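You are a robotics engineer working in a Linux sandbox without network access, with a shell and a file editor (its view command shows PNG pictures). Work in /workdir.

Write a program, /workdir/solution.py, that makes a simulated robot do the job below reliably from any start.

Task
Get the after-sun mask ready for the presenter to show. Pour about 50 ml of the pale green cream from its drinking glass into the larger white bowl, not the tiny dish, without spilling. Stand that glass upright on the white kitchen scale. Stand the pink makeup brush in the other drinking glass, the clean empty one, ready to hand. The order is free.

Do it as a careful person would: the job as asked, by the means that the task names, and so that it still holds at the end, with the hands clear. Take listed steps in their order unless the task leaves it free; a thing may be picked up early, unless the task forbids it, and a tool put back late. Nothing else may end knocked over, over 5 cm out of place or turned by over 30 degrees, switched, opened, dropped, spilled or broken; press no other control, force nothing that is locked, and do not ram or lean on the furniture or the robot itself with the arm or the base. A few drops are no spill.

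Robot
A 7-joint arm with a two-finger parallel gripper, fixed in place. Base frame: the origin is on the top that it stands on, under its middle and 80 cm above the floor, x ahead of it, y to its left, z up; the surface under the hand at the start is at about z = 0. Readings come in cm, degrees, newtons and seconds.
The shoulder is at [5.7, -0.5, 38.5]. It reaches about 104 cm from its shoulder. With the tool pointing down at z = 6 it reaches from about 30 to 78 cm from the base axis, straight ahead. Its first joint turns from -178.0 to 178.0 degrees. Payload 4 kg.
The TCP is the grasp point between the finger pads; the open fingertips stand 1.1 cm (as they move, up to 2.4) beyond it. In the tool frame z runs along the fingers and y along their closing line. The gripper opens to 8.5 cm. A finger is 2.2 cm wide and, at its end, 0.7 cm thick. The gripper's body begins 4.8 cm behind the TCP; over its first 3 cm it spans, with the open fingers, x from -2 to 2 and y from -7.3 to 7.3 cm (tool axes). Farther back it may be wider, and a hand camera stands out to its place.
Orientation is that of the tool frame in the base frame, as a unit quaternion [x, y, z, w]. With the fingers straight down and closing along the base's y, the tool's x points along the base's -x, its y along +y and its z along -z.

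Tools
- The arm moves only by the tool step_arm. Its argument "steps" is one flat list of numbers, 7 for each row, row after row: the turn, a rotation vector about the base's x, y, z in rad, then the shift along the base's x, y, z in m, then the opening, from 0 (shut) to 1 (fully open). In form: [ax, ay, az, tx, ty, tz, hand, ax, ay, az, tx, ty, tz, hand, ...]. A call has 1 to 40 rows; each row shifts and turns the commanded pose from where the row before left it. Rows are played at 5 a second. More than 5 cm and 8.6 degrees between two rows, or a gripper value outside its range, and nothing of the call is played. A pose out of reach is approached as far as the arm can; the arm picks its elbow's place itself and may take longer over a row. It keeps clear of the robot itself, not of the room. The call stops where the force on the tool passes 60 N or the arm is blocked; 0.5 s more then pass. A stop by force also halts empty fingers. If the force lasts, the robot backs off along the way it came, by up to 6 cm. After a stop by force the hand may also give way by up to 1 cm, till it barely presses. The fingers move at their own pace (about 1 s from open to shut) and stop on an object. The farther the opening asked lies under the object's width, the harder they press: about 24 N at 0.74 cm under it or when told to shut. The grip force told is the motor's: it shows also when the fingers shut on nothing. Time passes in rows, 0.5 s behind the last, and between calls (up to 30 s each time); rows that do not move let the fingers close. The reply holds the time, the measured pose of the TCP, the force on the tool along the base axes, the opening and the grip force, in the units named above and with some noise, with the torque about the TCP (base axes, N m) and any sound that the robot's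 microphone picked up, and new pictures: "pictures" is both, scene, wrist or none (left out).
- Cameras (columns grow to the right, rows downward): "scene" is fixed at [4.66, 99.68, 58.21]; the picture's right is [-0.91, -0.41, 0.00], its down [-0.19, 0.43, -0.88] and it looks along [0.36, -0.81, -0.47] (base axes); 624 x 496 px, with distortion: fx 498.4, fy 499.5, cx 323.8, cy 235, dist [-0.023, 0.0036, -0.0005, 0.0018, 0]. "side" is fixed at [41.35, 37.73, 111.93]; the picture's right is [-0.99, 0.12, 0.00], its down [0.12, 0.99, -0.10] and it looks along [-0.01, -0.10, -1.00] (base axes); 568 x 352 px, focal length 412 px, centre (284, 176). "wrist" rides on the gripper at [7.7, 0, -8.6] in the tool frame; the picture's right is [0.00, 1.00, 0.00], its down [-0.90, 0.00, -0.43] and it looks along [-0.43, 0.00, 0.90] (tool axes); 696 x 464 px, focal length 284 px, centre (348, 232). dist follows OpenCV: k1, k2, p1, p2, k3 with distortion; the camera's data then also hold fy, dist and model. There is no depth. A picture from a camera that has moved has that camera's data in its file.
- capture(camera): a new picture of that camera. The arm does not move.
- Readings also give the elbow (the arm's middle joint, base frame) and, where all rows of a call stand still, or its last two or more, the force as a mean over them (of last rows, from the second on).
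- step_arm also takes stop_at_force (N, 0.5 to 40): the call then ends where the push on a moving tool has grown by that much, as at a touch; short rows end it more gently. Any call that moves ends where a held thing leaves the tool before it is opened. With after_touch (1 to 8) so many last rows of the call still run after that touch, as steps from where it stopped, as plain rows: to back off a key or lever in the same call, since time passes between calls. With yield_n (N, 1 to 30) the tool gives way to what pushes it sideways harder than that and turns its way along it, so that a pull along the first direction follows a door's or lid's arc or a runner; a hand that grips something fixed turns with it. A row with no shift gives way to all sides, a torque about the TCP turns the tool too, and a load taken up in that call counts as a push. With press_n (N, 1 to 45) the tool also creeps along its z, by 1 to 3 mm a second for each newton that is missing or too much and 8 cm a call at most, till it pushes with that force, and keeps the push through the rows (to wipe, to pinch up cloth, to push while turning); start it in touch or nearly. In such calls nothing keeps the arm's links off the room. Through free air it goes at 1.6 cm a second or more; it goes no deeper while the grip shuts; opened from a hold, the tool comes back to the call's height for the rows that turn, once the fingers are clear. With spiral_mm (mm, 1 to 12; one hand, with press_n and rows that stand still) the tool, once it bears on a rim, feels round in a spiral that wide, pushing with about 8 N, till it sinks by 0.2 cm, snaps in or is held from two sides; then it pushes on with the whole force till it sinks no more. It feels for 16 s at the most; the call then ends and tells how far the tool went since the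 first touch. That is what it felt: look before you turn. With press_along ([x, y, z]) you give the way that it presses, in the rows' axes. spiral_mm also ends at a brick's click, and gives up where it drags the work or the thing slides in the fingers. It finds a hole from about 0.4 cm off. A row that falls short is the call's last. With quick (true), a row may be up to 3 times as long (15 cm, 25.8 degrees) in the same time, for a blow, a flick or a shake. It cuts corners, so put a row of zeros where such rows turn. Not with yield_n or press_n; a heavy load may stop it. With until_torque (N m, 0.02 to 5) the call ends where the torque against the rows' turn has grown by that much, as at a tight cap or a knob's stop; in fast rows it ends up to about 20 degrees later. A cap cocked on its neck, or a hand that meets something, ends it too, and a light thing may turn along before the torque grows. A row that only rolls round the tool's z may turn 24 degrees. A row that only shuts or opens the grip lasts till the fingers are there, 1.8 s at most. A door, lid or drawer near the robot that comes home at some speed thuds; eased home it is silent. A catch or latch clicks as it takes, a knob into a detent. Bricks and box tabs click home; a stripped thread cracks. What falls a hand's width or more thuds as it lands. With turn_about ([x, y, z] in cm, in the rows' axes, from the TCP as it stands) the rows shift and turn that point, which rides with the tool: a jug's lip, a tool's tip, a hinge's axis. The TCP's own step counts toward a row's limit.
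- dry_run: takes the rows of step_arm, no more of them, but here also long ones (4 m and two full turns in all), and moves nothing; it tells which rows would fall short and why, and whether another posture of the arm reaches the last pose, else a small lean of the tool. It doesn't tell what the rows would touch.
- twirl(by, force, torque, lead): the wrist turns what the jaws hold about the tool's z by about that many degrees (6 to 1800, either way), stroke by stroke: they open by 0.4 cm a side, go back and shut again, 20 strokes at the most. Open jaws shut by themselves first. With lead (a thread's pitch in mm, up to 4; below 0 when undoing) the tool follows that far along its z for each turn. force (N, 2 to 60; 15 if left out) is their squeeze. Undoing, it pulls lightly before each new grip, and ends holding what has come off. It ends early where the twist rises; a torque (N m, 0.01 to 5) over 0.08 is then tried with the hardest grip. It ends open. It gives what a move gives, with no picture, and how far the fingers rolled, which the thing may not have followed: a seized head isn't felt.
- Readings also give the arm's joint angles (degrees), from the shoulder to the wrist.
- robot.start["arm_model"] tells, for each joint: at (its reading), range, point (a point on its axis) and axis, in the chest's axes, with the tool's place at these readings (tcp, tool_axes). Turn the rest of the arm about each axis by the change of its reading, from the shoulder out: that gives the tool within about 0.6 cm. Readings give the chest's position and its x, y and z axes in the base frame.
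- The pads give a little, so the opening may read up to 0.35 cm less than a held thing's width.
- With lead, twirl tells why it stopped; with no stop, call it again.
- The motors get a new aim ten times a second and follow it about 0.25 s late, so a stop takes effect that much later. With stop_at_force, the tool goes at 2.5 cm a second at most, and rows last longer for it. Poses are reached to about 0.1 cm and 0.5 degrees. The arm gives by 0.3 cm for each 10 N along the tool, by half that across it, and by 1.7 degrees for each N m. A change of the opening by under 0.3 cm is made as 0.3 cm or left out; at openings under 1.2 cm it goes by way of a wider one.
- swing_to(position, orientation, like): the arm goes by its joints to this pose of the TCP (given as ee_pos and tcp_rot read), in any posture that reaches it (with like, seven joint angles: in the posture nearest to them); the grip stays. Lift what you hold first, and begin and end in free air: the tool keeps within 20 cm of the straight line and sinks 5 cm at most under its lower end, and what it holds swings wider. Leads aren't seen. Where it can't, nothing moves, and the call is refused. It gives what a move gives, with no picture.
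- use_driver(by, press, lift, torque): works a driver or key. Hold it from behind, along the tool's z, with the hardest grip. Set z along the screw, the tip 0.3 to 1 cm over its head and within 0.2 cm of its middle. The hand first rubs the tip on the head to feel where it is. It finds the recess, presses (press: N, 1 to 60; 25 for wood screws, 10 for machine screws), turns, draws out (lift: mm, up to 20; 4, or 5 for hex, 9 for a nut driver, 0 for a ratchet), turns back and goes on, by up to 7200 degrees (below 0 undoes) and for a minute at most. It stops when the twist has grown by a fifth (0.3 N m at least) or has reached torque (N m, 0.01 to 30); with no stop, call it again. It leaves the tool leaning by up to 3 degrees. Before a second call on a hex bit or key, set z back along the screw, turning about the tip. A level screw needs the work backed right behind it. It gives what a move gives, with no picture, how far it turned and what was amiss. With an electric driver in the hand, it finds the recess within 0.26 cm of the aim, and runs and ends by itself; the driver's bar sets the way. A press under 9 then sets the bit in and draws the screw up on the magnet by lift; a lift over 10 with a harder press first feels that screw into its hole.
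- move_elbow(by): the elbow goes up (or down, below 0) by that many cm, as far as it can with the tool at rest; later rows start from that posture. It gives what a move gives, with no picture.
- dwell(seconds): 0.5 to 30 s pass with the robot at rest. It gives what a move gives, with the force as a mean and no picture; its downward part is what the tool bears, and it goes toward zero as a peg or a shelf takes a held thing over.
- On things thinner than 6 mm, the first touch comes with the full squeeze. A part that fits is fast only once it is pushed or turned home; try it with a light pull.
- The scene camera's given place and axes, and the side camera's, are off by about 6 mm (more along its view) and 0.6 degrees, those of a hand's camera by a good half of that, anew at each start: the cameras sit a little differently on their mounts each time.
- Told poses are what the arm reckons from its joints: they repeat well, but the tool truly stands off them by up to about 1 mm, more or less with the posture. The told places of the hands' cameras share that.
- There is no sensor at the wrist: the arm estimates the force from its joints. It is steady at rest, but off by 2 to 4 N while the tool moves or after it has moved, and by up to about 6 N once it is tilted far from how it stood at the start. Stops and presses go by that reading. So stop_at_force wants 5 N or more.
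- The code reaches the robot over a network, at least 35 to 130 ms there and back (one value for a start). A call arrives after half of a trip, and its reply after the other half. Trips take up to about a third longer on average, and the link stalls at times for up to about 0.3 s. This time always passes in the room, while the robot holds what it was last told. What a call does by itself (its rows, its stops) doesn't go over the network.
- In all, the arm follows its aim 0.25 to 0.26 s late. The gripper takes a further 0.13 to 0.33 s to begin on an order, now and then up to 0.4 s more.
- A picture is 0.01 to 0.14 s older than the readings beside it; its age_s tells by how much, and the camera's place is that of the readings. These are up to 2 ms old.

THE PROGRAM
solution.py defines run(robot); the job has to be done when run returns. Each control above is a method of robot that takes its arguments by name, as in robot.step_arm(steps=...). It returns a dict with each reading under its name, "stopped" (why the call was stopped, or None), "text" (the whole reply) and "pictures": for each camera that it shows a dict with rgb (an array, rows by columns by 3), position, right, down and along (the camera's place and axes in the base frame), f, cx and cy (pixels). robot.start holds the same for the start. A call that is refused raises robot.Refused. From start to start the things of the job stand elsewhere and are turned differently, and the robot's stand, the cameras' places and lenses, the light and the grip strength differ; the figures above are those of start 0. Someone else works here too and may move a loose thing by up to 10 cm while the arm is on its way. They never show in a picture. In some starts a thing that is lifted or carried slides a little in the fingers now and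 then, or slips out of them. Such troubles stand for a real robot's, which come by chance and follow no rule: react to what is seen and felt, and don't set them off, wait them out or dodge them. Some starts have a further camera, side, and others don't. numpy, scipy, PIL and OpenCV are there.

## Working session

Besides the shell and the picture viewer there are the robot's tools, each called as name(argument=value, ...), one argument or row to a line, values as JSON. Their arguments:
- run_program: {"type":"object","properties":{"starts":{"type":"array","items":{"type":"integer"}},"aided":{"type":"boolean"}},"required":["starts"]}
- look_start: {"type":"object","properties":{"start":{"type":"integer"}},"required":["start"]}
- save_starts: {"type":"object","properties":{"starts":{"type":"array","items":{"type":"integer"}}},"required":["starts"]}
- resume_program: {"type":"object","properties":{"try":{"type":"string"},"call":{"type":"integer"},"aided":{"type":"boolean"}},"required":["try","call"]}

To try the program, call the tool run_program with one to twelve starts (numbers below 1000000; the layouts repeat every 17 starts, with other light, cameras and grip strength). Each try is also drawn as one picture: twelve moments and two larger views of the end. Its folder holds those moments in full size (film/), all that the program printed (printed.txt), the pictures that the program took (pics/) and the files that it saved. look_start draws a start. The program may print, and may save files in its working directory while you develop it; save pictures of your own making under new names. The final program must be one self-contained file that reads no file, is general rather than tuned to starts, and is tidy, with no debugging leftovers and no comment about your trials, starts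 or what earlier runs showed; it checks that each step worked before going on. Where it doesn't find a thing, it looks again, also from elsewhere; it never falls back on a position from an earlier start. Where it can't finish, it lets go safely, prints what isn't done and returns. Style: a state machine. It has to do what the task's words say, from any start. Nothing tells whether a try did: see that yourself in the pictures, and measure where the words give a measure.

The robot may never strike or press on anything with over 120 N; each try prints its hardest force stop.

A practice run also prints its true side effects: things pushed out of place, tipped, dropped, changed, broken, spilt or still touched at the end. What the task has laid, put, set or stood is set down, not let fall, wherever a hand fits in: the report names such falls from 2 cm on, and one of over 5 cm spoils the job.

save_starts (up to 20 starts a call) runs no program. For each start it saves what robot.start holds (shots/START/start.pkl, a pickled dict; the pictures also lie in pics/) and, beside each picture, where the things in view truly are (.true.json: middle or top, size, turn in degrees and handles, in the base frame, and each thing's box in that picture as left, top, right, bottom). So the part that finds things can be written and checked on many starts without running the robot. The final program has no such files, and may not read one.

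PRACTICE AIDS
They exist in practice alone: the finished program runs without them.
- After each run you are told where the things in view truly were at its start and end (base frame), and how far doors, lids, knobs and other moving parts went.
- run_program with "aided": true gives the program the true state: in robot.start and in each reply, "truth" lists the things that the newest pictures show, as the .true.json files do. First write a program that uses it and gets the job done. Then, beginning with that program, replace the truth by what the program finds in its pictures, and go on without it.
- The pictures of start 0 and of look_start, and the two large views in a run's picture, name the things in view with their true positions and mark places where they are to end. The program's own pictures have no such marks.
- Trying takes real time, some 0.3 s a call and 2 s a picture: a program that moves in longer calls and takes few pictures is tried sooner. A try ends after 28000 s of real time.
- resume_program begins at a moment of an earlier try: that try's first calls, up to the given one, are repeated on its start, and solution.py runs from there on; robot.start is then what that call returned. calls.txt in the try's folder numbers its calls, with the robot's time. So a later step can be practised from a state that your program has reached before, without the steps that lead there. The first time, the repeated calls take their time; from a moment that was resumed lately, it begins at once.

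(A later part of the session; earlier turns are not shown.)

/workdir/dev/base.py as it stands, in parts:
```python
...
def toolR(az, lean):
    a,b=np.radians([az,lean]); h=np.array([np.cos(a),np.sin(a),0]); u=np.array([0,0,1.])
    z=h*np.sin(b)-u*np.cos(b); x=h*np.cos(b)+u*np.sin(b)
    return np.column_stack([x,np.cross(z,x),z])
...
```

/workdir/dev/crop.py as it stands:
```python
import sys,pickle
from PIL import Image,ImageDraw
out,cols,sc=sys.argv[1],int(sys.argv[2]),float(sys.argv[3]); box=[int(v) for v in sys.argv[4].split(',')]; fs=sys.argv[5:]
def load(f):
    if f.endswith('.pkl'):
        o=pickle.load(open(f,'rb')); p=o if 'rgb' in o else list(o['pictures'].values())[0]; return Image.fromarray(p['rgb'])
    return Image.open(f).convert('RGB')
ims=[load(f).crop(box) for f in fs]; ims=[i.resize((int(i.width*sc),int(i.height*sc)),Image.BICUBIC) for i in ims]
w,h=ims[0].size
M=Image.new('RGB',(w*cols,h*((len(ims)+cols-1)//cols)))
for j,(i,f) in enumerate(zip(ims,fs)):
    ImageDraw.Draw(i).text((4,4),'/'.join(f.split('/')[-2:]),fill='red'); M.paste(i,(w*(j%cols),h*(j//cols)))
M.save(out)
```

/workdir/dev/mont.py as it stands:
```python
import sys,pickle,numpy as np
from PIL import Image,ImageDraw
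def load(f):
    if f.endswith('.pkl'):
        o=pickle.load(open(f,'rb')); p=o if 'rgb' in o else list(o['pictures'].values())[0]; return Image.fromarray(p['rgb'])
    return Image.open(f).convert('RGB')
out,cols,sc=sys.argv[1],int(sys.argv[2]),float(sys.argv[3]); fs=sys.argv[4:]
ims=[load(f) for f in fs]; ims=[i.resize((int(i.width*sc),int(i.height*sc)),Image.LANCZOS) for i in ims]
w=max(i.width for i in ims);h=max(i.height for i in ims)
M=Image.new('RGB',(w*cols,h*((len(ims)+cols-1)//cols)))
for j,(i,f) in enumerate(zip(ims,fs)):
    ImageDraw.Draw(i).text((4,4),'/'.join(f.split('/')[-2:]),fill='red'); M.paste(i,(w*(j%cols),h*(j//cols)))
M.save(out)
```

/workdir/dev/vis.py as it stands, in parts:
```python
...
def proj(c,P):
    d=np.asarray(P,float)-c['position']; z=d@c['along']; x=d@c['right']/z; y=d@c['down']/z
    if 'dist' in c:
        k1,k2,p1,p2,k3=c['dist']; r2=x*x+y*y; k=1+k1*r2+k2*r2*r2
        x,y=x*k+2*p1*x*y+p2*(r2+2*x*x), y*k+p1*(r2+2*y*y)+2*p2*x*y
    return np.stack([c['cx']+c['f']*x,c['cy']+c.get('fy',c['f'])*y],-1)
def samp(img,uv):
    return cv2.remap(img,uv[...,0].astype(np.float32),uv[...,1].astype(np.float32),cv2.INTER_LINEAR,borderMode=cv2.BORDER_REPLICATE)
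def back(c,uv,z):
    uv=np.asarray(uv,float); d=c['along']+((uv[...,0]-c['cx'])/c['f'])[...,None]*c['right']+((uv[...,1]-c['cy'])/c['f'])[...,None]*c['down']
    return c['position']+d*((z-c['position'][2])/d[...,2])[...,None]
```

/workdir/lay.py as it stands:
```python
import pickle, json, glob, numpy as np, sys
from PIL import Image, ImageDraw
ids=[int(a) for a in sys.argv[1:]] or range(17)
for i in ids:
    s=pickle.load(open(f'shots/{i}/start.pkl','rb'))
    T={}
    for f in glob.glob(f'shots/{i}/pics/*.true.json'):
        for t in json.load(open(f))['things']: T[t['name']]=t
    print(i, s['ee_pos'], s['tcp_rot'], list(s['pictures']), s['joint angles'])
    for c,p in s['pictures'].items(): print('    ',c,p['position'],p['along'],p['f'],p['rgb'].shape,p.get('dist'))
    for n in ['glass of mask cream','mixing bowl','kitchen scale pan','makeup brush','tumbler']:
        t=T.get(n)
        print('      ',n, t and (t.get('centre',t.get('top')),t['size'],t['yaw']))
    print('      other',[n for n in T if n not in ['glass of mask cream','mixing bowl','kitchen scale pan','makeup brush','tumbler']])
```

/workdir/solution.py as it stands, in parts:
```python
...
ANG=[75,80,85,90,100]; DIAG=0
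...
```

```bash
cd /workdir/runs/005_start0; grep -E "^(lift|bowl|over|[0-9]+ t)" printed.txt | sed -e 's/ p \[[^]]*\] F \[[^]]*\]//' | cut -c1-100 | paste - - ;  python3 ../../dev/mont.py ../../pics/a.png 4 0.7 p0_3.pkl p1_0.pkl p1_3.pkl p2_0.pkl p3_0.pkl p4_0.pkl p2_s.pkl p4_back.pkl; python3 ../../dev/crop.py ../../pics/b.png 6 1 200,100,460,360 w0.pkl w1.pkl w2.pkl w3.pkl w4.pkl w5.pkl
```

```text
lift t 20.9 w 7.65 23.1 ([-1.3, -0.0, 1.3], [39.9, 35.4, 14.2], 0) 	over t 24.7 w 7.65 23.0 ([-1.3, 0.0, 1.2], [56.8, 52.1, 14.2], 0) 
lift t 44.7 w 7.65 23.4 ([-1.3, -0.1, 1.4], [56.6, 52.3, 14.2], 0) 	bowl t 50.6 w 7.65 23.5 ([-1.3, -0.0, 1.5], [16.1, 21.8, 14.7], 2) 
60 t 55.3 w 7.65 23.4 ([-1.3, -0.0, 1.4], [14.5, 20.3, 15.4], 60) 	75 t 59.0 w 7.65 23.6 ([-1.3, -0.0, 1.4], [14.8, 20.6, 15.2], 75) 
0 t 77.7 w 7.65 23.8 ([-1.3, -0.1, 1.4], [16.1, 21.7, 14.7], 2) 	over t 83.9 w 7.65 23.5 ([-1.6, 0.0, 1.7], [56.9, 52.1, 13.7], 9) 
lift t 103.9 w 7.65 23.9 ([-1.2, -0.1, 1.4], [56.6, 51.3, 14.4], 0) 	bowl t 109.6 w 7.65 23.5 ([-1.5, 0.1, 1.6], [16.2, 21.8, 14.5], 7) 
60 t 114.3 w 7.65 23.7 ([-1.5, 0.1, 2.1], [14.0, 20.3, 15.0], 59) 	80 t 119.0 w 7.65 23.8 ([-1.4, 0.1, 2.1], [14.3, 20.7, 15.0], 79) 
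0 t 137.7 w 7.65 23.8 ([-1.5, 0.0, 2.1], [15.9, 22.1, 14.1], 13) 	over t 143.7 w 7.65 23.8 ([-1.4, 0.1, 2.1], [57.1, 52.3, 13.6], 13) 
lift t 164.1 w 7.65 23.9 ([-1.1, -0.0, 1.5], [56.9, 51.4, 14.3], 0) 	bowl t 170.0 w 7.65 23.6 ([-1.1, -0.0, 1.5], [15.9, 21.7, 14.8], 0) 
60 t 174.7 w 7.65 23.7 ([-1.1, 0.0, 1.4], [14.3, 20.3, 15.3], 60) 	85 t 180.4 w 7.65 23.8 ([-1.1, -0.0, 1.4], [15.1, 21.0, 15.3], 85) 
0 t 199.2 w 7.65 23.5 ([-1.3, 0.0, 1.4], [16.1, 21.6, 14.6], 4) 	over t 205.2 w 7.65 23.1 ([-1.2, 0.1, 1.4], [56.9, 51.8, 14.1], 4) 
lift t 225.9 w 7.6 23.4 ([-0.8, -0.0, 1.6], [56.9, 51.8, 14.3], 0) 	bowl t 231.8 w 7.6 23.8 ([-0.9, -0.1, 1.6], [15.7, 21.7, 14.8], 3) 
60 t 236.5 w 7.6 22.8 ([-1.0, 0.0, 1.6], [14.1, 20.3, 15.3], 60) 	90 t 243.2 w 7.6 24.1 ([-0.9, 0.0, 1.6], [15.1, 21.2, 15.3], 90) 
0 t 261.9 w 7.6 23.4 ([-1.0, 0.0, 1.7], [15.7, 21.7, 14.7], 3) 	over t 267.9 w 7.6 23.2 ([-0.9, -0.0, 1.7], [56.9, 52.0, 14.2], 3) 
lift t 289.0 w 7.6 23.6 ([-0.9, 0.0, 1.8], [56.9, 51.9, 14.3], 0) 	bowl t 294.9 w 7.6 24.3 ([-1.3, 0.0, 2.0], [15.6, 21.6, 14.3], 10) 
60 t 299.6 w 7.6 23.5 ([-1.2, 0.0, 2.0], [13.6, 20.0, 15.1], 61) 	100 t 308.3 w 7.6 24.0 ([-1.3, -0.0, 2.1], [15.1, 21.3, 16.3], 100) 
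0 t 327.0 w 7.6 23.2 ([-1.2, 0.0, 2.0], [15.6, 21.7, 14.3], 10) 	over t 333.2 w 7.6 23.7 ([-1.2, -0.0, 2.1], [56.8, 52.0, 13.7], 10) 
```

View /workdir/pics/a.png

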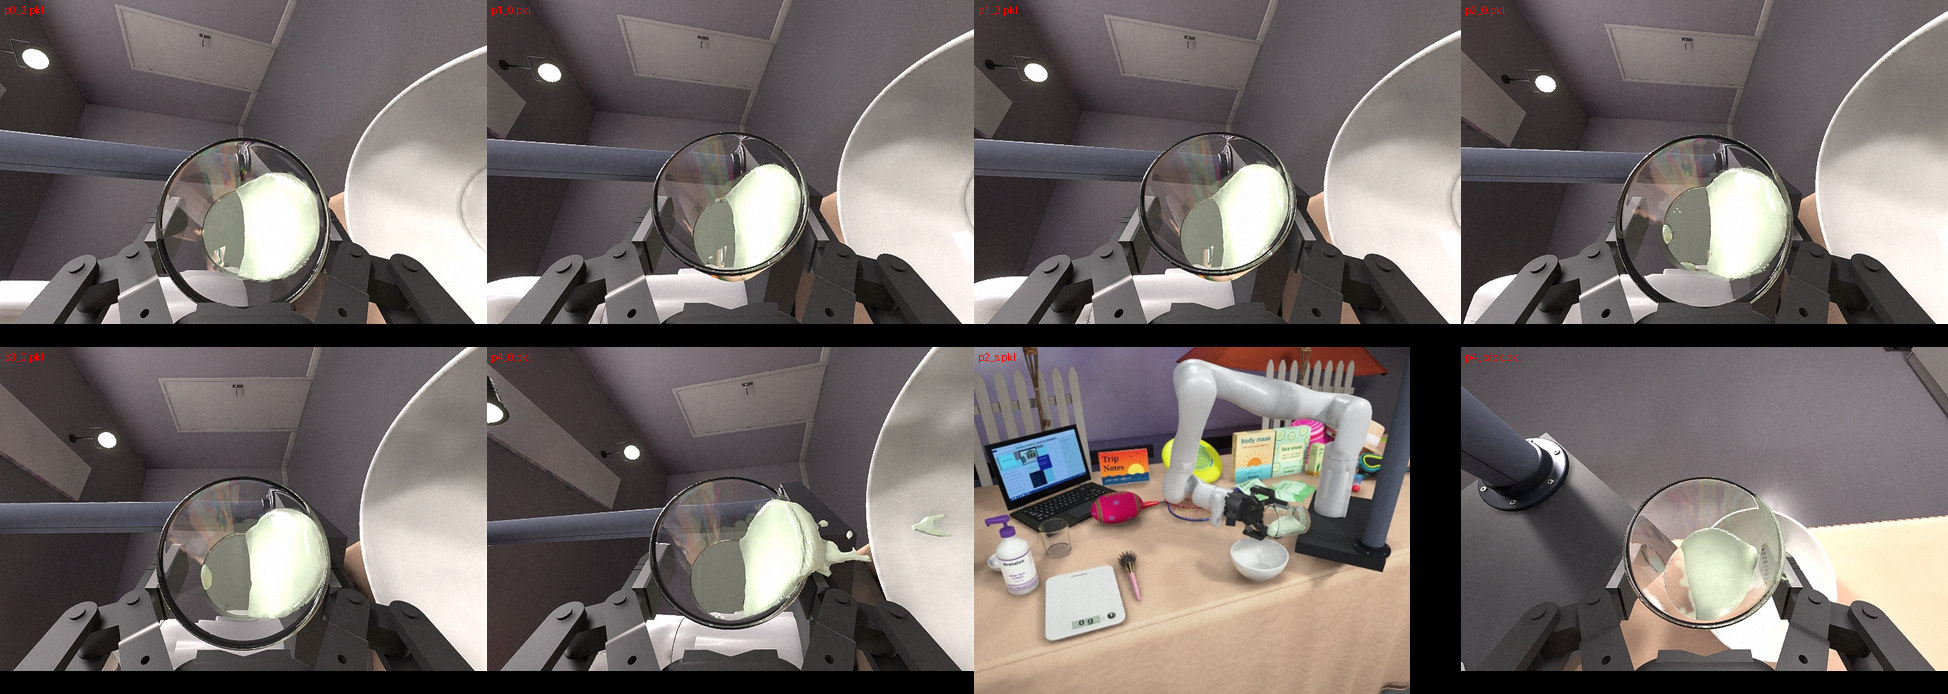

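View /workdir/pics/b.png

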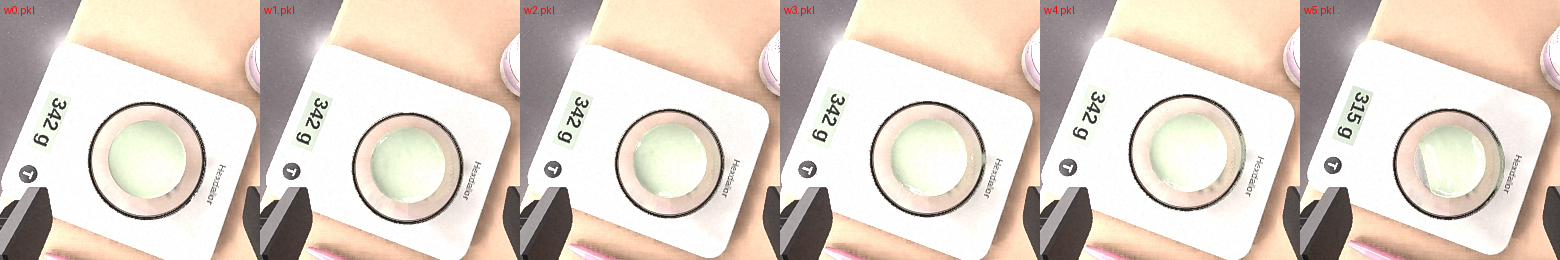

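```bash
cd /workdir/runs/005_start0; python3 ../../dev/crop.py ../../pics/a.png 3 1.3 220,130,696,430 p3_3.pkl p4_0.pkl p4_1.pkl p4_2.pkl p4_3.pkl p4_back.pkl; python3 ../../dev/crop.py ../../pics/b.png 2 3 300,180,480,330 p4_s.pkl film/11*.png;  python3 ../../dev/crop.py ../../pics/c.png 1 3 280,110,460,260 p4_side.pkl; python3 ../../dev/mont.py ../../pics/b.png 2 1 ../../pics/b.png ../../pics/c.png
```

```text
(no output)
```

View /workdir/pics/a.png

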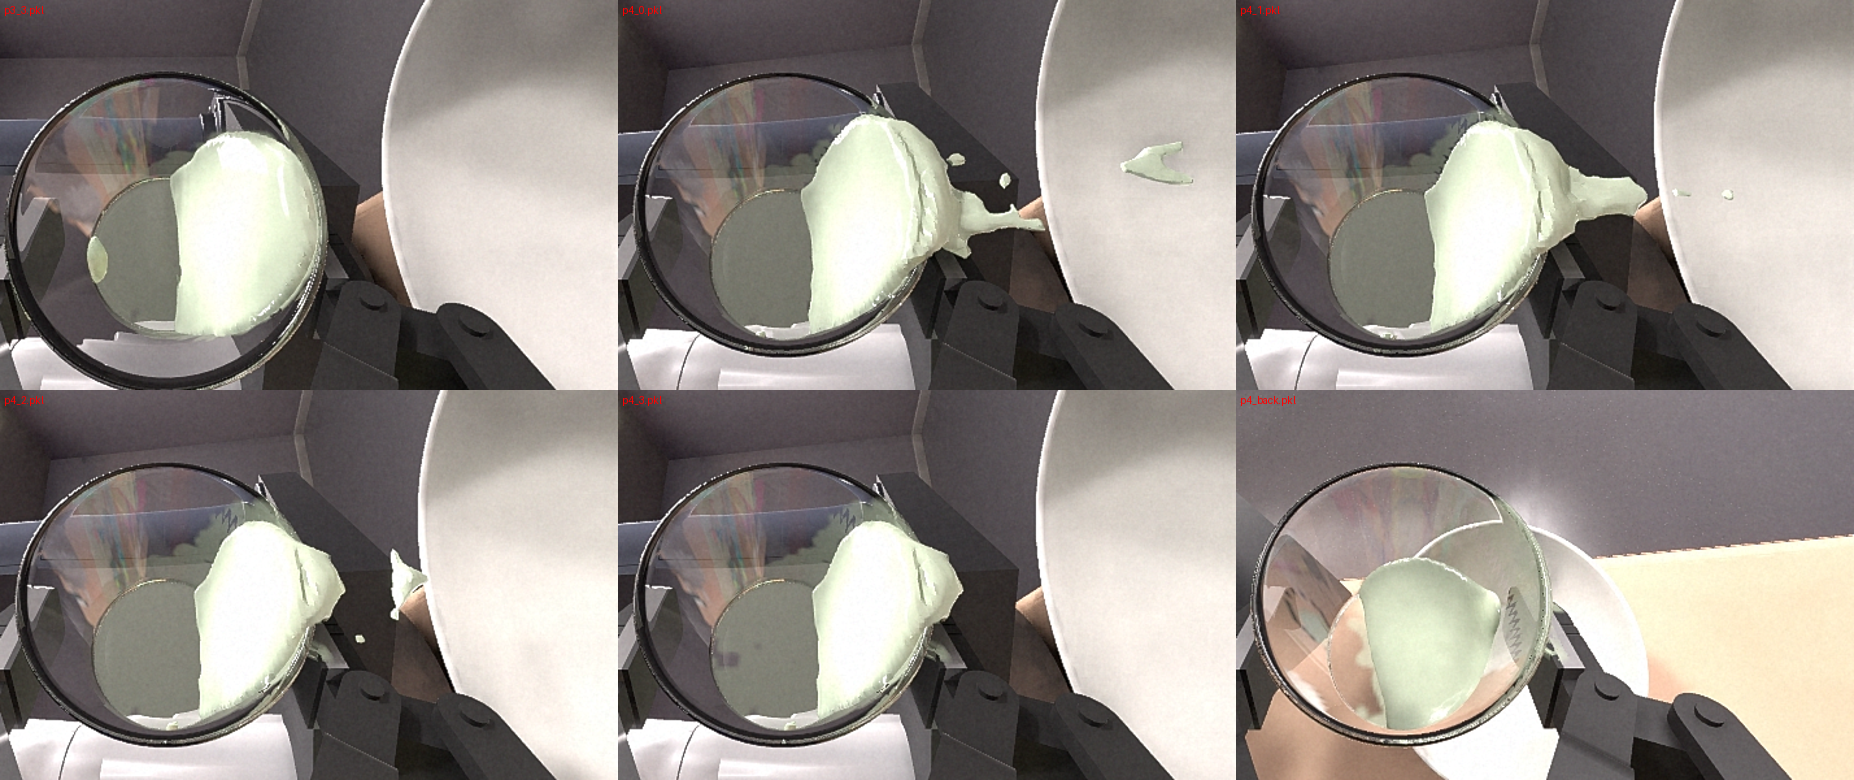

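View /workdir/pics/b.png

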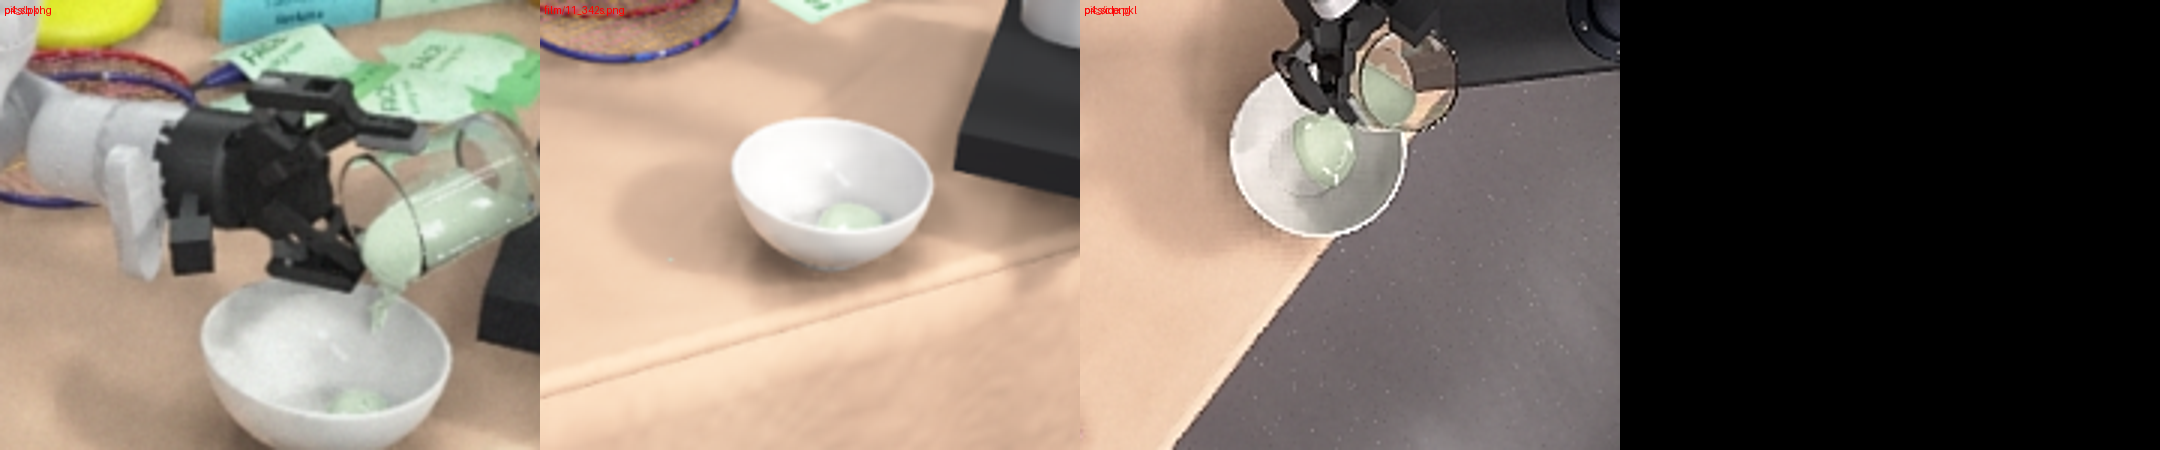

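```bash
cd /workdir
cat > dev/p1_core.py <<'E'
import math

import cv2
import numpy as np
from scipy import ndimage, optimize
from scipy.spatial.transform import Rotation

# Lengths are in cm and angles in degrees. A pose is (position, rotation matrix).
UP = np.array([0.0, 0.0, 1.0])

GLASS_HEIGHT, GLASS_RADIUS, GLASS_FOOT_RADIUS, GLASS_FLOOR = 9.2, 3.95, 3.45, 1.5
BOWL_HEIGHT, BOWL_RADIUS = 6.8, 7.5
SCALE_HEIGHT = 1.8
BRUSH_LENGTH, BRUSH_AXIS_HEIGHT = 17.3, 1.55

SHOULDER = np.array([6.0, 0.0, 38.5])
UPPER_ARM, FOREARM, HAND_LENGTH = 42.1, 31.4, 30.95
JOINT_LIMITS = np.array([175.0, 126.0, 175.0, 145.0, 175.0, 117.0, 175.0])
FULL_OPENING = 8.5


class Trouble(Exception):
    """A step did not work out as planned."""


# ---------------------------------------------------------------- geometry

def heading(azimuth):
    return np.array([math.cos(math.radians(azimuth)), math.sin(math.radians(azimuth)), 0.0])


def azimuth_of(vector):
    return math.degrees(math.atan2(vector[1], vector[0]))


def bearing(point):
    """The direction in which a point lies from the arm's own axis."""
    return azimuth_of(np.asarray(point)[:2] - SHOULDER[:2])


def wrapped(angle):
    return (angle + 180.0) % 360.0 - 180.0


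def unit(vector):
    return vector / np.linalg.norm(vector)


def at_height(point, z):
    return np.array([point[0], point[1], z])


def turn(axis, angle):
    return Rotation.from_rotvec(unit(axis) * math.radians(angle)).as_matrix()


def turn_onto(a, b):
    """The shortest rotation that takes direction a to direction b."""
    return Rotation.align_vectors([b], [a])[0].as_matrix()


def angle_between(a, b):
    return math.degrees(math.acos(np.clip(unit(a) @ unit(b), -1.0, 1.0)))


def tool_rotation(azimuth, lean):
    """Fingers leaning from straight down toward the azimuth, with the camera on that side."""
    c, s = math.cos(math.radians(lean)), math.sin(math.radians(lean))
    x, z = heading(azimuth) * c + UP * s, heading(azimuth) * s - UP * c
    return np.column_stack([x, np.cross(z, x), z])


def shifted(pose, offset):
    return pose[0] + offset, pose[1]


def backed(pose, distance):
    return shifted(pose, -distance * pose[1][:, 2])


def between(start, end, step, step_angle):
    """Evenly spaced poses after start, up to and including end."""
    rotation = Rotation.from_matrix(end[1] @ start[1].T).as_rotvec()
    count = max(1, math.ceil(max(np.linalg.norm(end[0] - start[0]) / step,
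                                 math.degrees(np.linalg.norm(rotation)) / step_angle) - 1e-6))
    return [(start[0] + (end[0] - start[0]) * k / count,
             Rotation.from_rotvec(rotation * k / count).as_matrix() @ start[1])
            for k in range(1, count + 1)]


def through(start, poses, step, step_angle):
    path = [start]
    for pose in poses:
        path += between(path[-1], pose, step, step_angle)
    return path[1:]


def posture(pose, bend):
    """Joint angles for a pose with the elbow up and the wrist bent one way (+1) or the other (-1).

    Also gives the elbow's place, and by how much the wrist lies within the arm's span.
    """
    to_wrist = pose[0] - HAND_LENGTH * pose[1][:, 2] - SHOULDER
    distance = np.linalg.norm(to_wrist)
    slack = min(distance - 25.0, UPPER_ARM + FOREARM - distance)
    distance = np.clip(distance, 20.0, UPPER_ARM + FOREARM - 0.01)
    along = unit(to_wrist)
    q1 = math.atan2(along[1], along[0])
    q2 = math.acos(along[2]) - math.acos(
        (UPPER_ARM ** 2 + distance ** 2 - FOREARM ** 2) / (2 * UPPER_ARM * distance))
    q4 = math.acos((distance ** 2 - UPPER_ARM ** 2 - FOREARM ** 2) / (2 * UPPER_ARM * FOREARM))
    forearm = Rotation.from_euler("ZY", [q1, q2 + q4]).as_matrix()
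    m = forearm.T @ pose[1] @ np.diag([-1.0, -1.0, 1.0])
    q5 = -math.atan2(bend * m[1, 2], bend * m[0, 2])
    q6 = bend * math.acos(np.clip(m[2, 2], -1.0, 1.0))
    q7 = -math.atan2(bend * m[2, 1], -bend * m[2, 0])
    elbow = SHOULDER + UPPER_ARM * (heading(math.degrees(q1)) * math.sin(q2) + UP * math.cos(q2))
    return np.degrees([q1, q2, 0.0, q4, q5, q6, q7]), elbow, slack


# ---------------------------------------------------------------- the arm

class Arm:
    """Moves the tool through poses and keeps its newest readings."""

    def __init__(self, robot):
        self.robot = robot
        self.reply = robot.start
        self.opening = 1.0

    @property
    def pose(self):
        return np.array(self.reply["ee_pos"], float), Rotation.from_quat(self.reply["tcp_rot"]).as_matrix()

    @property
    def width(self):
        return self.reply["gripper_width"]

    @property
    def stopped(self):
        return self.reply["stopped"]

    def rows(self, poses):
        steps, last = [], self.pose
        for pose in poses:
            steps += [*Rotation.from_matrix(pose[1] @ last[1].T).as_rotvec(),
                      *(pose[0] - last[0]) / 100.0, self.opening]
            last = pose
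        return [float(value) for value in steps]

    def follow(self, poses, touch=None):
        """Play closely spaced poses. Returns whether the last one was reached."""
        options = {} if touch is None else {"stop_at_force": touch}
        steps = self.rows(poses)
        for first in range(0, len(steps), 280):
            self.reply = self.robot.step_arm(steps=steps[first:first + 280], **options)
            if self.stopped:
                return False
        return self.is_at(poses[-1])

    def is_at(self, pose):
        position, rotation = self.pose
        off = math.degrees(Rotation.from_matrix(pose[1] @ rotation.T).magnitude())
        return np.linalg.norm(pose[0] - position) < 1.0 and off < 3.0

    def move(self, *poses, step=3.0, step_angle=7.0, touch=None):
        return self.follow(through(self.pose, poses, step, step_angle), touch)

    def can_reach(self, poses):
        return "fall short" not in self.robot.dry_run(steps=self.rows(poses))["text"]

    def swing(self, pose, bend):
        """Go by the joints to a pose in free air. Returns whether it was reached."""
        like = np.clip(posture(pose, bend)[0], 1 - JOINT_LIMITS, JOINT_LIMITS - 1)
        try:
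            self.reply = self.robot.swing_to(position=pose[0].tolist(), like=like.tolist(),
                                             orientation=Rotation.from_matrix(pose[1]).as_quat().tolist())
        except self.robot.Refused:
            return False
        return self.is_at(pose)

    def set_opening(self, width):
        self.opening = float(np.clip(width / FULL_OPENING, 0.0, 1.0))
        self.reply = self.robot.step_arm(steps=([0.0] * 6 + [self.opening]) * 2)

    def wait(self, seconds):
        self.reply = self.robot.dwell(seconds=seconds)
E
cat > /tmp/t.py <<'E'
exec(open('/workdir/dev/p1_core.py').read())
import pickle
for i in (12,7,1):
    s=pickle.load(open(f'/workdir/shots/{i}/start.pkl','rb'))
    print(s['joint angles'],posture((np.array(s['ee_pos']),Rotation.from_quat(s['tcp_rot']).as_matrix()),1)[0].round())
for g in [(26.4,11.7),(40,35.4),(50.8,31.2)]:
  for psi in (60,90,120):
    P=(np.array([*g,5.9]),tool_rotation(bearing(g)+psi,65)); q,e,sl=posture(P,-1); print(g,psi,q.round(),round(sl))
for b in [(20.4,24.5),(31,30),(40.9,43)]:
  for side in (1,-1):
    for psi in (0,30,60,90):
        az=bearing(b)+psi; d=heading(az+side*70); out=[]
        for t in (0,55,115):
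            T=turn(np.cross(UP,d),t); P=(np.array([*b,14.])-T@(3.9*d+3.3*UP),T@tool_rotation(az,65)); q,e,sl=posture(P,-1); out.append((q[4:].round().tolist(),round(sl)))
        print(b,side,psi,out)
s=pickle.load(open('/workdir/shots/1/start.pkl','rb'))
import sys; sys.path.insert(0,'/workdir/dev'); from vis import back
print(back(s['pictures']['side'],[[221,147],[157,47],[70,218],[33,147]],11.8).round(1), back(s['pictures']['side'],[[165,92]],12.5).round(1))
E
python3 /tmp/t.py
```

```text
[50.3, 29.5, 0.0, 80.2, 0.0, 70.2, 129.8] [ 50.  30.   0.  80.   0.  70. 130.]
[44.6, 12.9, -6.4, 100.1, 1.6, 67.1, 128.6] [ 50.  13.   0. 100.   0.  67. 130.]
[52.7, 19.1, -5.6, 92.1, 2.0, 68.9, 121.3] [ 57.  19.   0.  92.  -0.  69. 123.]
(26.4, 11.7) 60 [-39.  79.   0. 130. 112. -50.  30.] 8
(26.4, 11.7) 90 [-20.  74.   0. 113. 138. -60.   5.] 16
(26.4, 11.7) 120 [ -3.  74.   0.  98. 154. -72.  -4.] 24
(40, 35.4) 60 [ 11.  74.   0. 102.  97. -65.  -4.] 22
(40, 35.4) 90 [ 16.  79.   0.  72. 127. -81. -25.] 14
(40, 35.4) 120 [  25.   92.    0.   34.  143. -109.  -33.] 3
(50.8, 31.2) 60 [  4.  75.   0.  93.  97. -66. -14.] 22
(50.8, 31.2) 90 [  8.  83.   0.  58. 126. -86. -34.] 9
(50.8, 31.2) 120 [  15.  104.    0.    2.  135. -123.  -48.] -2
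(20.4, 24.5) 1 0 [([64.0, -78.0, 100.0], -10), ([-69.0, -67.0, -0.0], -12), ([-113.0, -69.0, 92.0], 4)]
(20.4, 24.5) 1 30 [([80.0, -63.0, 53.0], -1), ([52.0, -108.0, 124.0], -16), ([-89.0, -68.0, 43.0], -6)]
(20.4, 24.5) 1 60 [([112.0, -60.0, 13.0], 10), ([72.0, -66.0, 108.0], -5), ([84.0, -70.0, -149.0], -8)]
(20.4, 24.5) 1 90 [([135.0, -71.0, -7.0], 21), ([107.0, -58.0, 70.0], 7), ([103.0, -71.0, 162.0], 1)]
(20.4, 24.5) -1 0 [([-64.0, -78.0, -100.0], -10), ([69.0, -67.0, 0.0], -12), ([113.0, -69.0, -92.0], 4)]
(20.4, 24.5) -1 30 [([72.0, -60.0, 80.0], -6), ([105.0, -50.0, -35.0], 0), ([133.0, -81.0, -118.0], 16)]
(20.4, 24.5) -1 60 [([111.0, -52.0, 27.0], 5), ([139.0, -61.0, -63.0], 11), ([148.0, -97.0, -129.0], 23)]
(20.4, 24.5) -1 90 [([140.0, -65.0, 0.0], 16), ([157.0, -76.0, -70.0], 21), ([161.0, -110.0, -130.0], 16)]
(31, 30) 1 0 [([26.0, -133.0, 28.0], -7), ([-52.0, -84.0, 25.0], -6), ([-98.0, -81.0, 102.0], 9)]
(31, 30) 1 30 [([67.0, -75.0, 33.0], 3), ([15.0, -106.0, 76.0], -9), ([-72.0, -110.0, 64.0], -3)]
(31, 30) 1 60 [([105.0, -65.0, -0.0], 16), ([62.0, -69.0, 83.0], 1), ([64.0, -134.0, -179.0], -5)]
(31, 30) 1 90 [([130.0, -79.0, -19.0], 20), ([102.0, -61.0, 55.0], 14), ([87.0, -85.0, 150.0], 5)]
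(31, 30) -1 0 [([-26.0, -133.0, -28.0], -7), ([52.0, -84.0, -25.0], -6), ([98.0, -81.0, -102.0], 9)]
(31, 30) -1 30 [([61.0, -87.0, 51.0], -3), ([98.0, -59.0, -52.0], 6), ([123.0, -89.0, -129.0], 22)]
(31, 30) -1 60 [([102.0, -62.0, 15.0], 10), ([133.0, -70.0, -75.0], 19), ([139.0, -108.0, -140.0], 15)]
(31, 30) -1 90 [([133.0, -74.0, -10.0], 23), ([153.0, -88.0, -79.0], 19), ([153.0, -128.0, -141.0], 7)]
(40.9, 43) 1 0 [([7.0, -90.0, 3.0], 5), ([-46.0, -64.0, 58.0], 8), ([-84.0, -84.0, 126.0], 20)]
(40.9, 43) 1 30 [([58.0, -67.0, 4.0], 14), ([7.0, -70.0, 64.0], 6), ([-42.0, -100.0, 107.0], 8)]
(40.9, 43) 1 60 [([102.0, -68.0, -24.0], 20), ([58.0, -56.0, 56.0], 15), ([23.0, -109.0, 131.0], 6)]
(40.9, 43) 1 90 [([126.0, -92.0, -44.0], 6), ([103.0, -63.0, 30.0], 21), ([70.0, -85.0, 123.0], 17)]
(40.9, 43) -1 0 [([-7.0, -90.0, -3.0], 5), ([46.0, -64.0, -58.0], 8), ([84.0, -84.0, -126.0], 20)]
(40.9, 43) -1 30 [([48.0, -76.0, 13.0], 9), ([97.0, -61.0, -80.0], 19), ([112.0, -96.0, -151.0], 13)]
(40.9, 43) -1 60 [([97.0, -66.0, -11.0], 22), ([129.0, -81.0, -95.0], 16), ([116.0, -128.0, -179.0], 1)]
(40.9, 43) -1 90 [([128.0, -86.0, -31.0], 12), ([145.0, -112.0, -98.0], 4), ([126.0, -149.0, -174.0], -9)]
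[[ 14.7  20.5  11.8]
 [-14.8  20.1  11.8]
 [ 12.6 -12.5  11.8]
 [ -5.9 -13.1  11.8]] [[-2.8 16.4 12.5]]
```

```bash
cd /workdir; cat > /tmp/t.py <<'E'
import sys,pickle; sys.path.insert(0,'/workdir/dev'); from vis import *
from PIL import Image
ims=[]
for i in (0,1,3,7):
    c=pickle.load(open(f'/workdir/shots/{i}/start.pkl','rb'))['pictures']['side']
    X,Y=np.meshgrid(np.arange(-25,25,.2),np.arange(35,-35,-.2)); im=samp(c['rgb'],proj(c,np.stack([X,Y,X*0+10],-1))).copy()
    for k in range(-30,31,10):
        if abs(k)<25: im[:,int((k+25)/.2)]=(255,0,0)
        im[int((35-k)/.2),:]=(255,0,0)
    ims.append(im)
Image.fromarray(np.hstack(ims)).save('/workdir/pics/a.png')
E
python3 /tmp/t.py
```

```text
(no output)
```

View /workdir/pics/a.png

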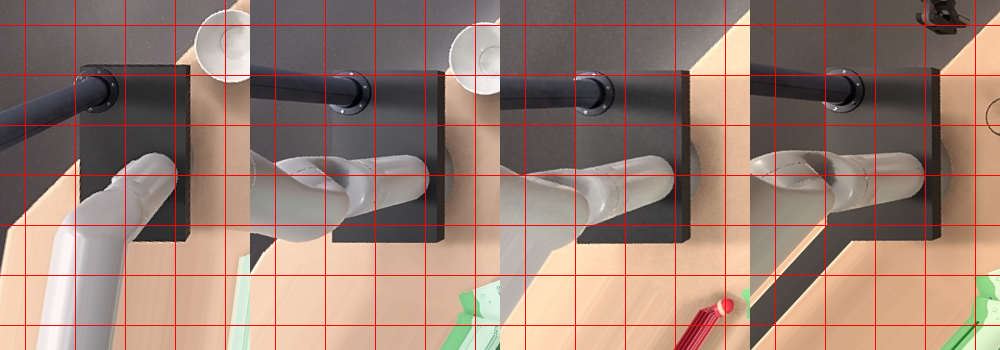

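```bash
cd /workdir; cat > dev/p3_plan.py <<'E'


# ---------------------------------------------------------------- planning

GLASS_LEAN = 65.0       # the fingers' lean from straight down while they hold the glass upright
GRIP_BELOW_RIM = 3.25
APPROACH = 8.0          # the last stretch to a grasp, along the fingers
CARRY_RIM_HEIGHT = GLASS_HEIGHT + 10.5
LIP_ANGLE = 70.0        # where the cream leaves the rim: this far round from the side away from the hand
LIP_HEIGHT = 10.5
STEEPEST_TILT = 128.0
BRUSH_GRIP = 10.8       # from the handle's end to the middle of the ferrule
BRUSH_OPENING = 3.5
BRUSH_REST_LEAN = 28.0
LOW_CLUTTER = 3.0       # flat things up to this high may lie anywhere

# Spheres (x, y, z, radius) in the tool frame that cover the hand behind the fingers, and its camera.
HAND_SPHERES = np.array([
    [0, 5.2, -6.5, 2.1], [0, -5.2, -6.5, 2.1], [0, 4.5, -9, 2.1], [0, -4.5, -9, 2.1], [0, 0, -7, 2.1],
    [0, 0, -11, 4.1], [0, 0, -15, 4.2], [-4.2, 0, -11, 2.0], [-4.2, 0, -13, 2.0],
    [7.9, 0, -9.8, 2.3], [5.5, 0, -12, 1.8], [5.5, 3, -19, 2.4], [5.5, -3, -19, 2.4],
    [0, 0, -20, 4.3], [0, 0, -25, 4.5], [0, 0, -31, 5.8]], float)
PLATE_MIDDLE, PLATE_HALF_SIZE, PLATE_TOP = np.array([1.5, 3.8]), np.array([10.8, 17.5]), 10.0
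ROBOT_POSTS = [(6.0, 0.0, 5.5, 44.0), (-5.0, 16.5, 4.5, 150.0)]


def finger_spheres(width):
    y, reach = width / 2, 1.1 + 1.3 * (1 - (width / FULL_OPENING) ** 2)
    return np.array([[x, side * (y + out), reach - back, radius] for side in (-1, 1) for x in (-0.6, 0.6)
                     for out, back, radius in ((0.4, 0.5, 0.5), (0.6, 2.2, 0.7), (1.1, 4.2, 1.1))])


def clearance(poses, spheres, posts):
    """The least gap between the tool's spheres and the robot's stand or upright posts (x, y, radius, top)."""
    points = np.concatenate([position + spheres[:, :3] @ rotation.T for position, rotation in poses])
    posts = np.vstack([ROBOT_POSTS, *posts])
    aside = np.linalg.norm(points[:, None, :2] - posts[None, :, :2], axis=2) - posts[:, 2]
    off_plate = np.abs(points[:, :2] - PLATE_MIDDLE) - PLATE_HALF_SIZE
    aside = np.column_stack([aside, np.linalg.norm(np.maximum(off_plate, 0), axis=1)])
    above = points[:, 2:] - np.append(posts[:, 3], PLATE_TOP)
    gaps = np.hypot(np.maximum(aside, 0), np.maximum(above, 0)) + np.minimum(np.maximum(aside, above), 0)
    return float((gaps.min(axis=1) - np.tile(spheres[:, 3], len(poses))).min())


def strain(poses, bend):
    """How near the poses bring the arm to the ends of its span and of its wrist joints: 0 is at ease."""
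    worst = 0.0
    for pose in poses:
        joints, _, slack = posture(pose, bend)
        margins = (JOINT_LIMITS - np.abs(joints))[4:]
        worst = max(worst, (7.0 - slack) / 6.0, ((28.0 - margins) / 25.0).max())
    return worst


def rank(options):
    """Sort options (gap, strain, bother, plan), best first, and leave out those that would touch something."""
    def cost(option):
        gap, effort, bother, _ = option
        return 1.5 * (max(0.0, 3.5 - gap) / 3.0) ** 2 + effort ** 2 + bother
    return [option[3] for option in sorted(options, key=cost) if option[0] > 0.3 and option[1] < 1.3]


class HeldGlass:
    """The glass in the tool frame: the middle of its rim, and its axis from foot to rim."""

    def __init__(self, rim, axis):
        self.rim, self.axis = np.asarray(rim, float), unit(np.asarray(axis, float))
        ahead = unit(np.cross([0.0, -1.0, 0.0], self.axis))
        self.frame = np.column_stack([ahead, np.cross(self.axis, ahead), self.axis])

    @classmethod
    def as_planned(cls):
        axis = tool_rotation(0.0, GLASS_LEAN).T @ UP
        return cls(axis * GRIP_BELOW_RIM, axis)

    def spheres(self):
        ring = np.array([heading(angle) for angle in range(0, 360, 30)]) @ self.frame.T
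        points = [self.rim - depth * self.axis + radius * ring for depth, radius in
                  ((0.0, GLASS_RADIUS), (GLASS_HEIGHT / 2, 3.7), (GLASS_HEIGHT, GLASS_FOOT_RADIUS))]
        return np.column_stack([np.concatenate(points), np.full(36, 0.1)])

    def pose(self, rim, rotation):
        rotation = rotation @ self.frame.T
        return rim - rotation @ self.rim, rotation

    def upright(self, place, rim_height, azimuth):
        """The tool's pose with the glass upright over a place and the hand pointing along the azimuth."""
        return self.pose(at_height(place, rim_height), turn(UP, azimuth))

    def pouring(self, bowl, azimuth, side, tilt):
        """The tool's pose with the glass tipped to one side and its lip over the middle of the bowl."""
        way = heading(azimuth + side * LIP_ANGLE)
        tipping = turn(np.cross(UP, way), tilt)
        height = max(LIP_HEIGHT, LIP_HEIGHT + GLASS_HEIGHT * math.cos(math.radians(tilt)) * 1.0)
        lip = at_height(bowl, height) - 0.5 * way
        return self.pose(lip - tipping @ way * GLASS_RADIUS, tipping @ turn(UP, azimuth))


def glass_grasps(place, base, posts, hint):
    """Azimuths from which the hand can take, or leave, a glass that stands at a place on a base that high."""
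    glass, spheres, options = HeldGlass.as_planned(), np.vstack([HAND_SPHERES, finger_spheres(FULL_OPENING)]), []
    for swing in range(-130, 131, 10):
        azimuth = bearing(place) + swing
        grasp = glass.upright(place, base + GLASS_HEIGHT, azimuth)
        poses = [grasp, backed(grasp, APPROACH / 2), backed(grasp, APPROACH),
                 shifted(backed(grasp, APPROACH), 14 * UP), shifted(grasp, 10 * UP)]
        options.append((clearance(poses, spheres, posts), strain(poses, -1),
                        abs(swing - hint) / 300.0, azimuth))
    return rank(options)


def pour_plans(glass, bowl, posts, hint):
    """Pairs of the hand's azimuth and the side to tip to."""
    spheres, options = np.vstack([HAND_SPHERES, glass.spheres()]), []
    for swing in range(-120, 121, 10):
        azimuth = bearing(bowl) + swing
        for side in (-1, 1):
            poses = [glass.pouring(bowl, azimuth, side, tilt) for tilt in np.linspace(0, STEEPEST_TILT, 9)]
            options.append((clearance(poses, spheres, posts), strain(poses, -1),
                            abs(swing - hint) / 300.0, (azimuth, side)))
    return rank(options)


def carry_path(glass, start, start_azimuth, end, end_azimuth):
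    """Poses that keep the glass upright on an arc round the arm's axis."""
    reach = [np.linalg.norm(np.asarray(point)[:2] - SHOULDER[:2]) for point in (start, end)]
    first = bearing(start)
    sweep = wrapped(bearing(end) - first)
    swings = wrapped(start_azimuth - first), wrapped(end_azimuth - bearing(end))
    poses = []
    for share in np.linspace(0, 1, 7):
        direction = first + share * sweep
        place = SHOULDER + heading(direction) * np.interp(share, [0, 1], reach)
        poses.append(glass.upright(place, CARRY_RIM_HEIGHT, direction + np.interp(share, [0, 1], swings)))
    return poses


class HeldBrush:
    """The brush in the tool frame: the end of its handle, and its axis from there to the bristles."""

    def __init__(self, tip, axis):
        self.tip, self.axis = np.asarray(tip, float), unit(np.asarray(axis, float))
        ahead = unit(np.cross([0.0, -1.0, 0.0], self.axis))
        self.frame = np.column_stack([ahead, np.cross(self.axis, ahead), self.axis])

    def standing(self, tip, azimuth, lean):
        """The tool's pose with the handle's end at tip and the brush leaning along the azimuth."""
        rotation = turn(UP, azimuth) @ turn(np.array([0.0, 1.0, 0.0]), lean) @ self.frame.T
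        return tip - rotation @ self.tip, rotation

    def insertion(self, tumbler, azimuth):
        """Poses over the tumbler, in its mouth and at rest in it."""
        return [self.standing(at_height(tumbler, height) - back * heading(azimuth), azimuth, BRUSH_REST_LEAN)
                for height, back in ((GLASS_HEIGHT + 5.0, 0.0), (GLASS_HEIGHT - 1.0, 0.0), (GLASS_FLOOR, 1.9))]


def brush_grasp(tip, azimuth, lean):
    """The tool's pose on the ferrule of a lying brush, with the camera on the bristles' side."""
    rotation = tool_rotation(azimuth, -lean)
    height = 0.35 + 2.4 * math.cos(math.radians(lean)) + 1.1 * abs(math.sin(math.radians(lean)))
    ferrule = at_height(tip, BRUSH_AXIS_HEIGHT) + BRUSH_GRIP * heading(azimuth)
    return ferrule + rotation[:, 2] * (height - BRUSH_AXIS_HEIGHT) / rotation[2, 2], rotation


def brush_grasps(tip, azimuth, posts):
    options = []
    for lean in range(-20, 21, 5):
        grasp = brush_grasp(tip, azimuth, lean)
        poses = [grasp, shifted(grasp, 4 * UP), shifted(grasp, 12 * UP)]
        slack = min(posture(pose, 1)[2] for pose in poses)
        options.append((clearance(poses, HAND_SPHERES, posts), max(0.0, (7.0 - slack) / 6.0),
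                        abs(lean - 10) / 100.0, lean))
    return rank(options)


def brush_rests(brush, tumbler, posts):
    """Azimuths along which the hand can stand the brush in the tumbler."""
    options = []
    for swing in range(-90, 91, 10):
        azimuth = bearing(tumbler) + swing
        poses = brush.insertion(tumbler, azimuth)
        poses.append(backed(poses[-1], APPROACH))
        head = np.append(brush.tip + (BRUSH_LENGTH - 2.5) * brush.axis, 3.0)
        options.append((clearance(poses, np.vstack([HAND_SPHERES, head]), posts), strain(poses, -1),
                        abs(swing - 20) / 300.0, azimuth))
    return rank(options)
E
cat > dev/exp2.py <<'E'

import pickle
G='glass of mask cream'
def truth(o): return {t['name']:t for t in o['truth']}
def run(robot):
    arm=Arm(robot); K=truth(robot.start); n=[0]
    def snap(name,cam='wrist'):
        o=robot.capture(camera=cam); K.update(truth(o)); o['arm']={k:v for k,v in arm.reply.items() if k not in('pictures','truth')}
        pickle.dump(o,open(f'{name}.pkl','wb')); return o
    def C(name): t=K[name]; return np.array(t.get('centre',t.get('top')),float)
    def log(tag,name=G):
        o=arm.reply; K.update(truth(o)); p,R=arm.pose
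        print(tag,o['time'],'w',o['gripper_width'],o['grip_force'],np.round(R.T@(C(name)-p),1),K[name]['centre'],K[name]['tilt'],'q',np.round(o['joint angles']).astype(int).tolist(),(o['stopped'] or '')[:60])
    def posts(*skip):
        P=[]
        for nm,r,t in ((G,4,None),('mixing bowl',7.5,6.8),('tumbler',4,9.2),('pink rugby ball',8,10.4),('after sun lotion pump bottle',4.5,21)):
            if nm in K and nm not in skip: P.append((*C(nm)[:2],r,t or C(nm)[2]+4.6))
        return P
    def view(place,h,az,tilt=0):
        R=tool_rotation(az,25.5+tilt); return at_height(place,h)-R@np.array([7.7,0,-8.6]),R
    for k,(r,b,psi) in enumerate([(66,52,-70),(48,40,0),(52,26,70)]):
        P=view(SHOULDER+r*heading(b),48,b+psi)
        print('survey',arm.swing(P,1) if k==0 else arm.move(P,step=4,step_angle=8)); snap(f's{k}'); log('s')
    snap('s_scene','scene')
    glass=HeldGlass.as_planned(); st={}
    def pick(k,base):
        for attempt in range(3):
            g=C(G); az=glass_grasps(g,base,posts(G),80 if base==0 else 40)[0]; P=glass.upright(g,base+9.2,az); hover=shifted(backed(P,APPROACH),14*UP)
            arm.set_opening(9)
            if k==0 and attempt==0: print('swing',arm.swing(hover,-1),round(az-bearing(g)))
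            else: arm.move(hover)
            snap(f'hover{k}'); P=glass.upright(C(G),base+9.2,az); arm.move(backed(P,APPROACH),step=2); snap(f'pre{k}')
            if np.linalg.norm(C(G)-g)>1: print('MOVED',g,C(G)); arm.move(hover); continue
            arm.move(P,step=0.5,touch=9); log('in'); arm.set_opening(0); snap(f'grasp{k}'); log('grasp')
            ok=arm.move(glass.upright(g,CARRY_RIM_HEIGHT,az),step=1); log('lift'); st['az']=az
            if ok: return
            arm.set_opening(9); arm.move(hover); snap(f'dropped{k}'); log('DROPPED')
        raise Trouble
    def carry(to,az):
        path=carry_path(glass,C(G),st['az'],to,az); print('reach',arm.can_reach(path)); ok=arm.move(*path,step=1.6,step_angle=4); st['az']=az; log('carried')
        if not ok: snap('lost'); snap('lost_s','scene'); raise Trouble
    def weigh(k):
        S=C('kitchen scale pan'); az=glass_grasps(S,1.8,posts(G),40)[0]; carry(S,az); o=snap(f'held{k}')
        zf=K[G]['centre'][2]-4.6-3.4*math.sin(math.radians(K[G]['tilt']))
        arm.move(shifted(arm.pose,-(zf-1.8+0.15)*UP),step=0.5,touch=9); log('down'); arm.set_opening(9); log('open')
        arm.move(backed(arm.pose,APPROACH),step=1); arm.move(shifted(arm.pose,10*UP)); arm.move(view(S+5*heading(135)-3*heading(az),27,az)); snap(f'w{k}')
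    pick(0,0); weigh(0)
    for k,tm in enumerate(ANG):
        pick(k+1,1.8); b=C('mixing bowl'); az,side=pour_plans(glass,b,posts(G),70)[0]; print('pour plan',round(az-bearing(b)),side)
        carry(b-4.4*heading(az+side*LIP_ANGLE),az); snap(f'p{k}_00')
        if np.linalg.norm(C('mixing bowl')-b)>1: print('BOWL MOVED',b,C('mixing bowl')); b=C('mixing bowl'); arm.move(glass.pouring(b,az,side,0),step=1.5)
        pose=lambda t: glass.pouring(b,az,side,t)
        print('reach',arm.can_reach([pose(t) for t in np.linspace(0,STEEPEST_TILT,9)]))
        arm.follow([pose(t) for t in np.linspace(0,75,26)]); snap(f'p{k}_75'); log('75')
        arm.follow([pose(t) for t in np.arange(76,tm+.1,1)]); snap(f'p{k}_0'); log(f'TILT{tm}')
        arm.wait(7); snap(f'p{k}_1'); snap(f'p{k}_s','scene'); log('waited')
        arm.follow([pose(t) for t in np.linspace(tm,0,36)[1:]]); snap(f'p{k}_back'); log('back')
        weigh(k+1)
    B='makeup brush'
    def bpose(): 
        e=heading(K[B]['yaw']+180); return C(B)-8.65*e,K[B]['yaw']+180
    tip,az=bpose(); lean=brush_grasps(tip,az,posts())[0]; P=brush_grasp(tip,az,lean); print('brush lean',lean)
    arm.move(shifted(arm.pose,12*UP)); print('swing',arm.swing(shifted(P,24*UP),1)); arm.set_opening(BRUSH_OPENING); snap('b_hover')
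    tip,az=bpose(); P=brush_grasp(tip,az,lean); arm.move(shifted(P,8*UP)); snap('b_pre'); log('bpre',B); tip,az=bpose(); P=brush_grasp(tip,az,lean)
    arm.move(shifted(P,4*UP));arm.move(P,step=0.5,touch=9); log('bin',B); arm.set_opening(0); snap('b_grasp'); log('bgrasp',B)
    p,R=arm.pose; brush=HeldBrush(R.T@(tip-p),R.T@heading(az))
    arm.move(shifted(P,24*UP),step=1.5); snap('b_lift'); log('blift',B)
    t=C('tumbler'); taz=brush_rests(brush,t,posts('tumbler'))[0]; over,mouth,rest=brush.insertion(t,taz)
    print('swing',arm.swing(shifted(over,6*UP),-1),round(taz-bearing(t))); snap('b_over0'); log('bover',B)
    over,mouth,rest=brush.insertion(C('tumbler'),taz); arm.move(over); snap('b_over'); arm.move(mouth,shifted(rest,-0.1*UP),step=0.5,touch=8); snap('b_rest'); log('brest',B)
    arm.set_opening(BRUSH_OPENING); log('bopen',B); snap('b_open'); arm.move(backed(arm.pose,APPROACH),step=1); snap('b_back'); log('bback',B)
    arm.move(shifted(arm.pose,12*UP)); snap('b_end'); snap('b_end_s','scene'); log('end',B)
    arm.move(view(C('mixing bowl')+12*heading(45),42,100,-20)); snap('bowl_end')
E
(cat dev/p1_core.py dev/p3_plan.py; echo "ANG=[98,104,110]"; cat dev/exp2.py) > solution.py
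```

```text
(no output)
```

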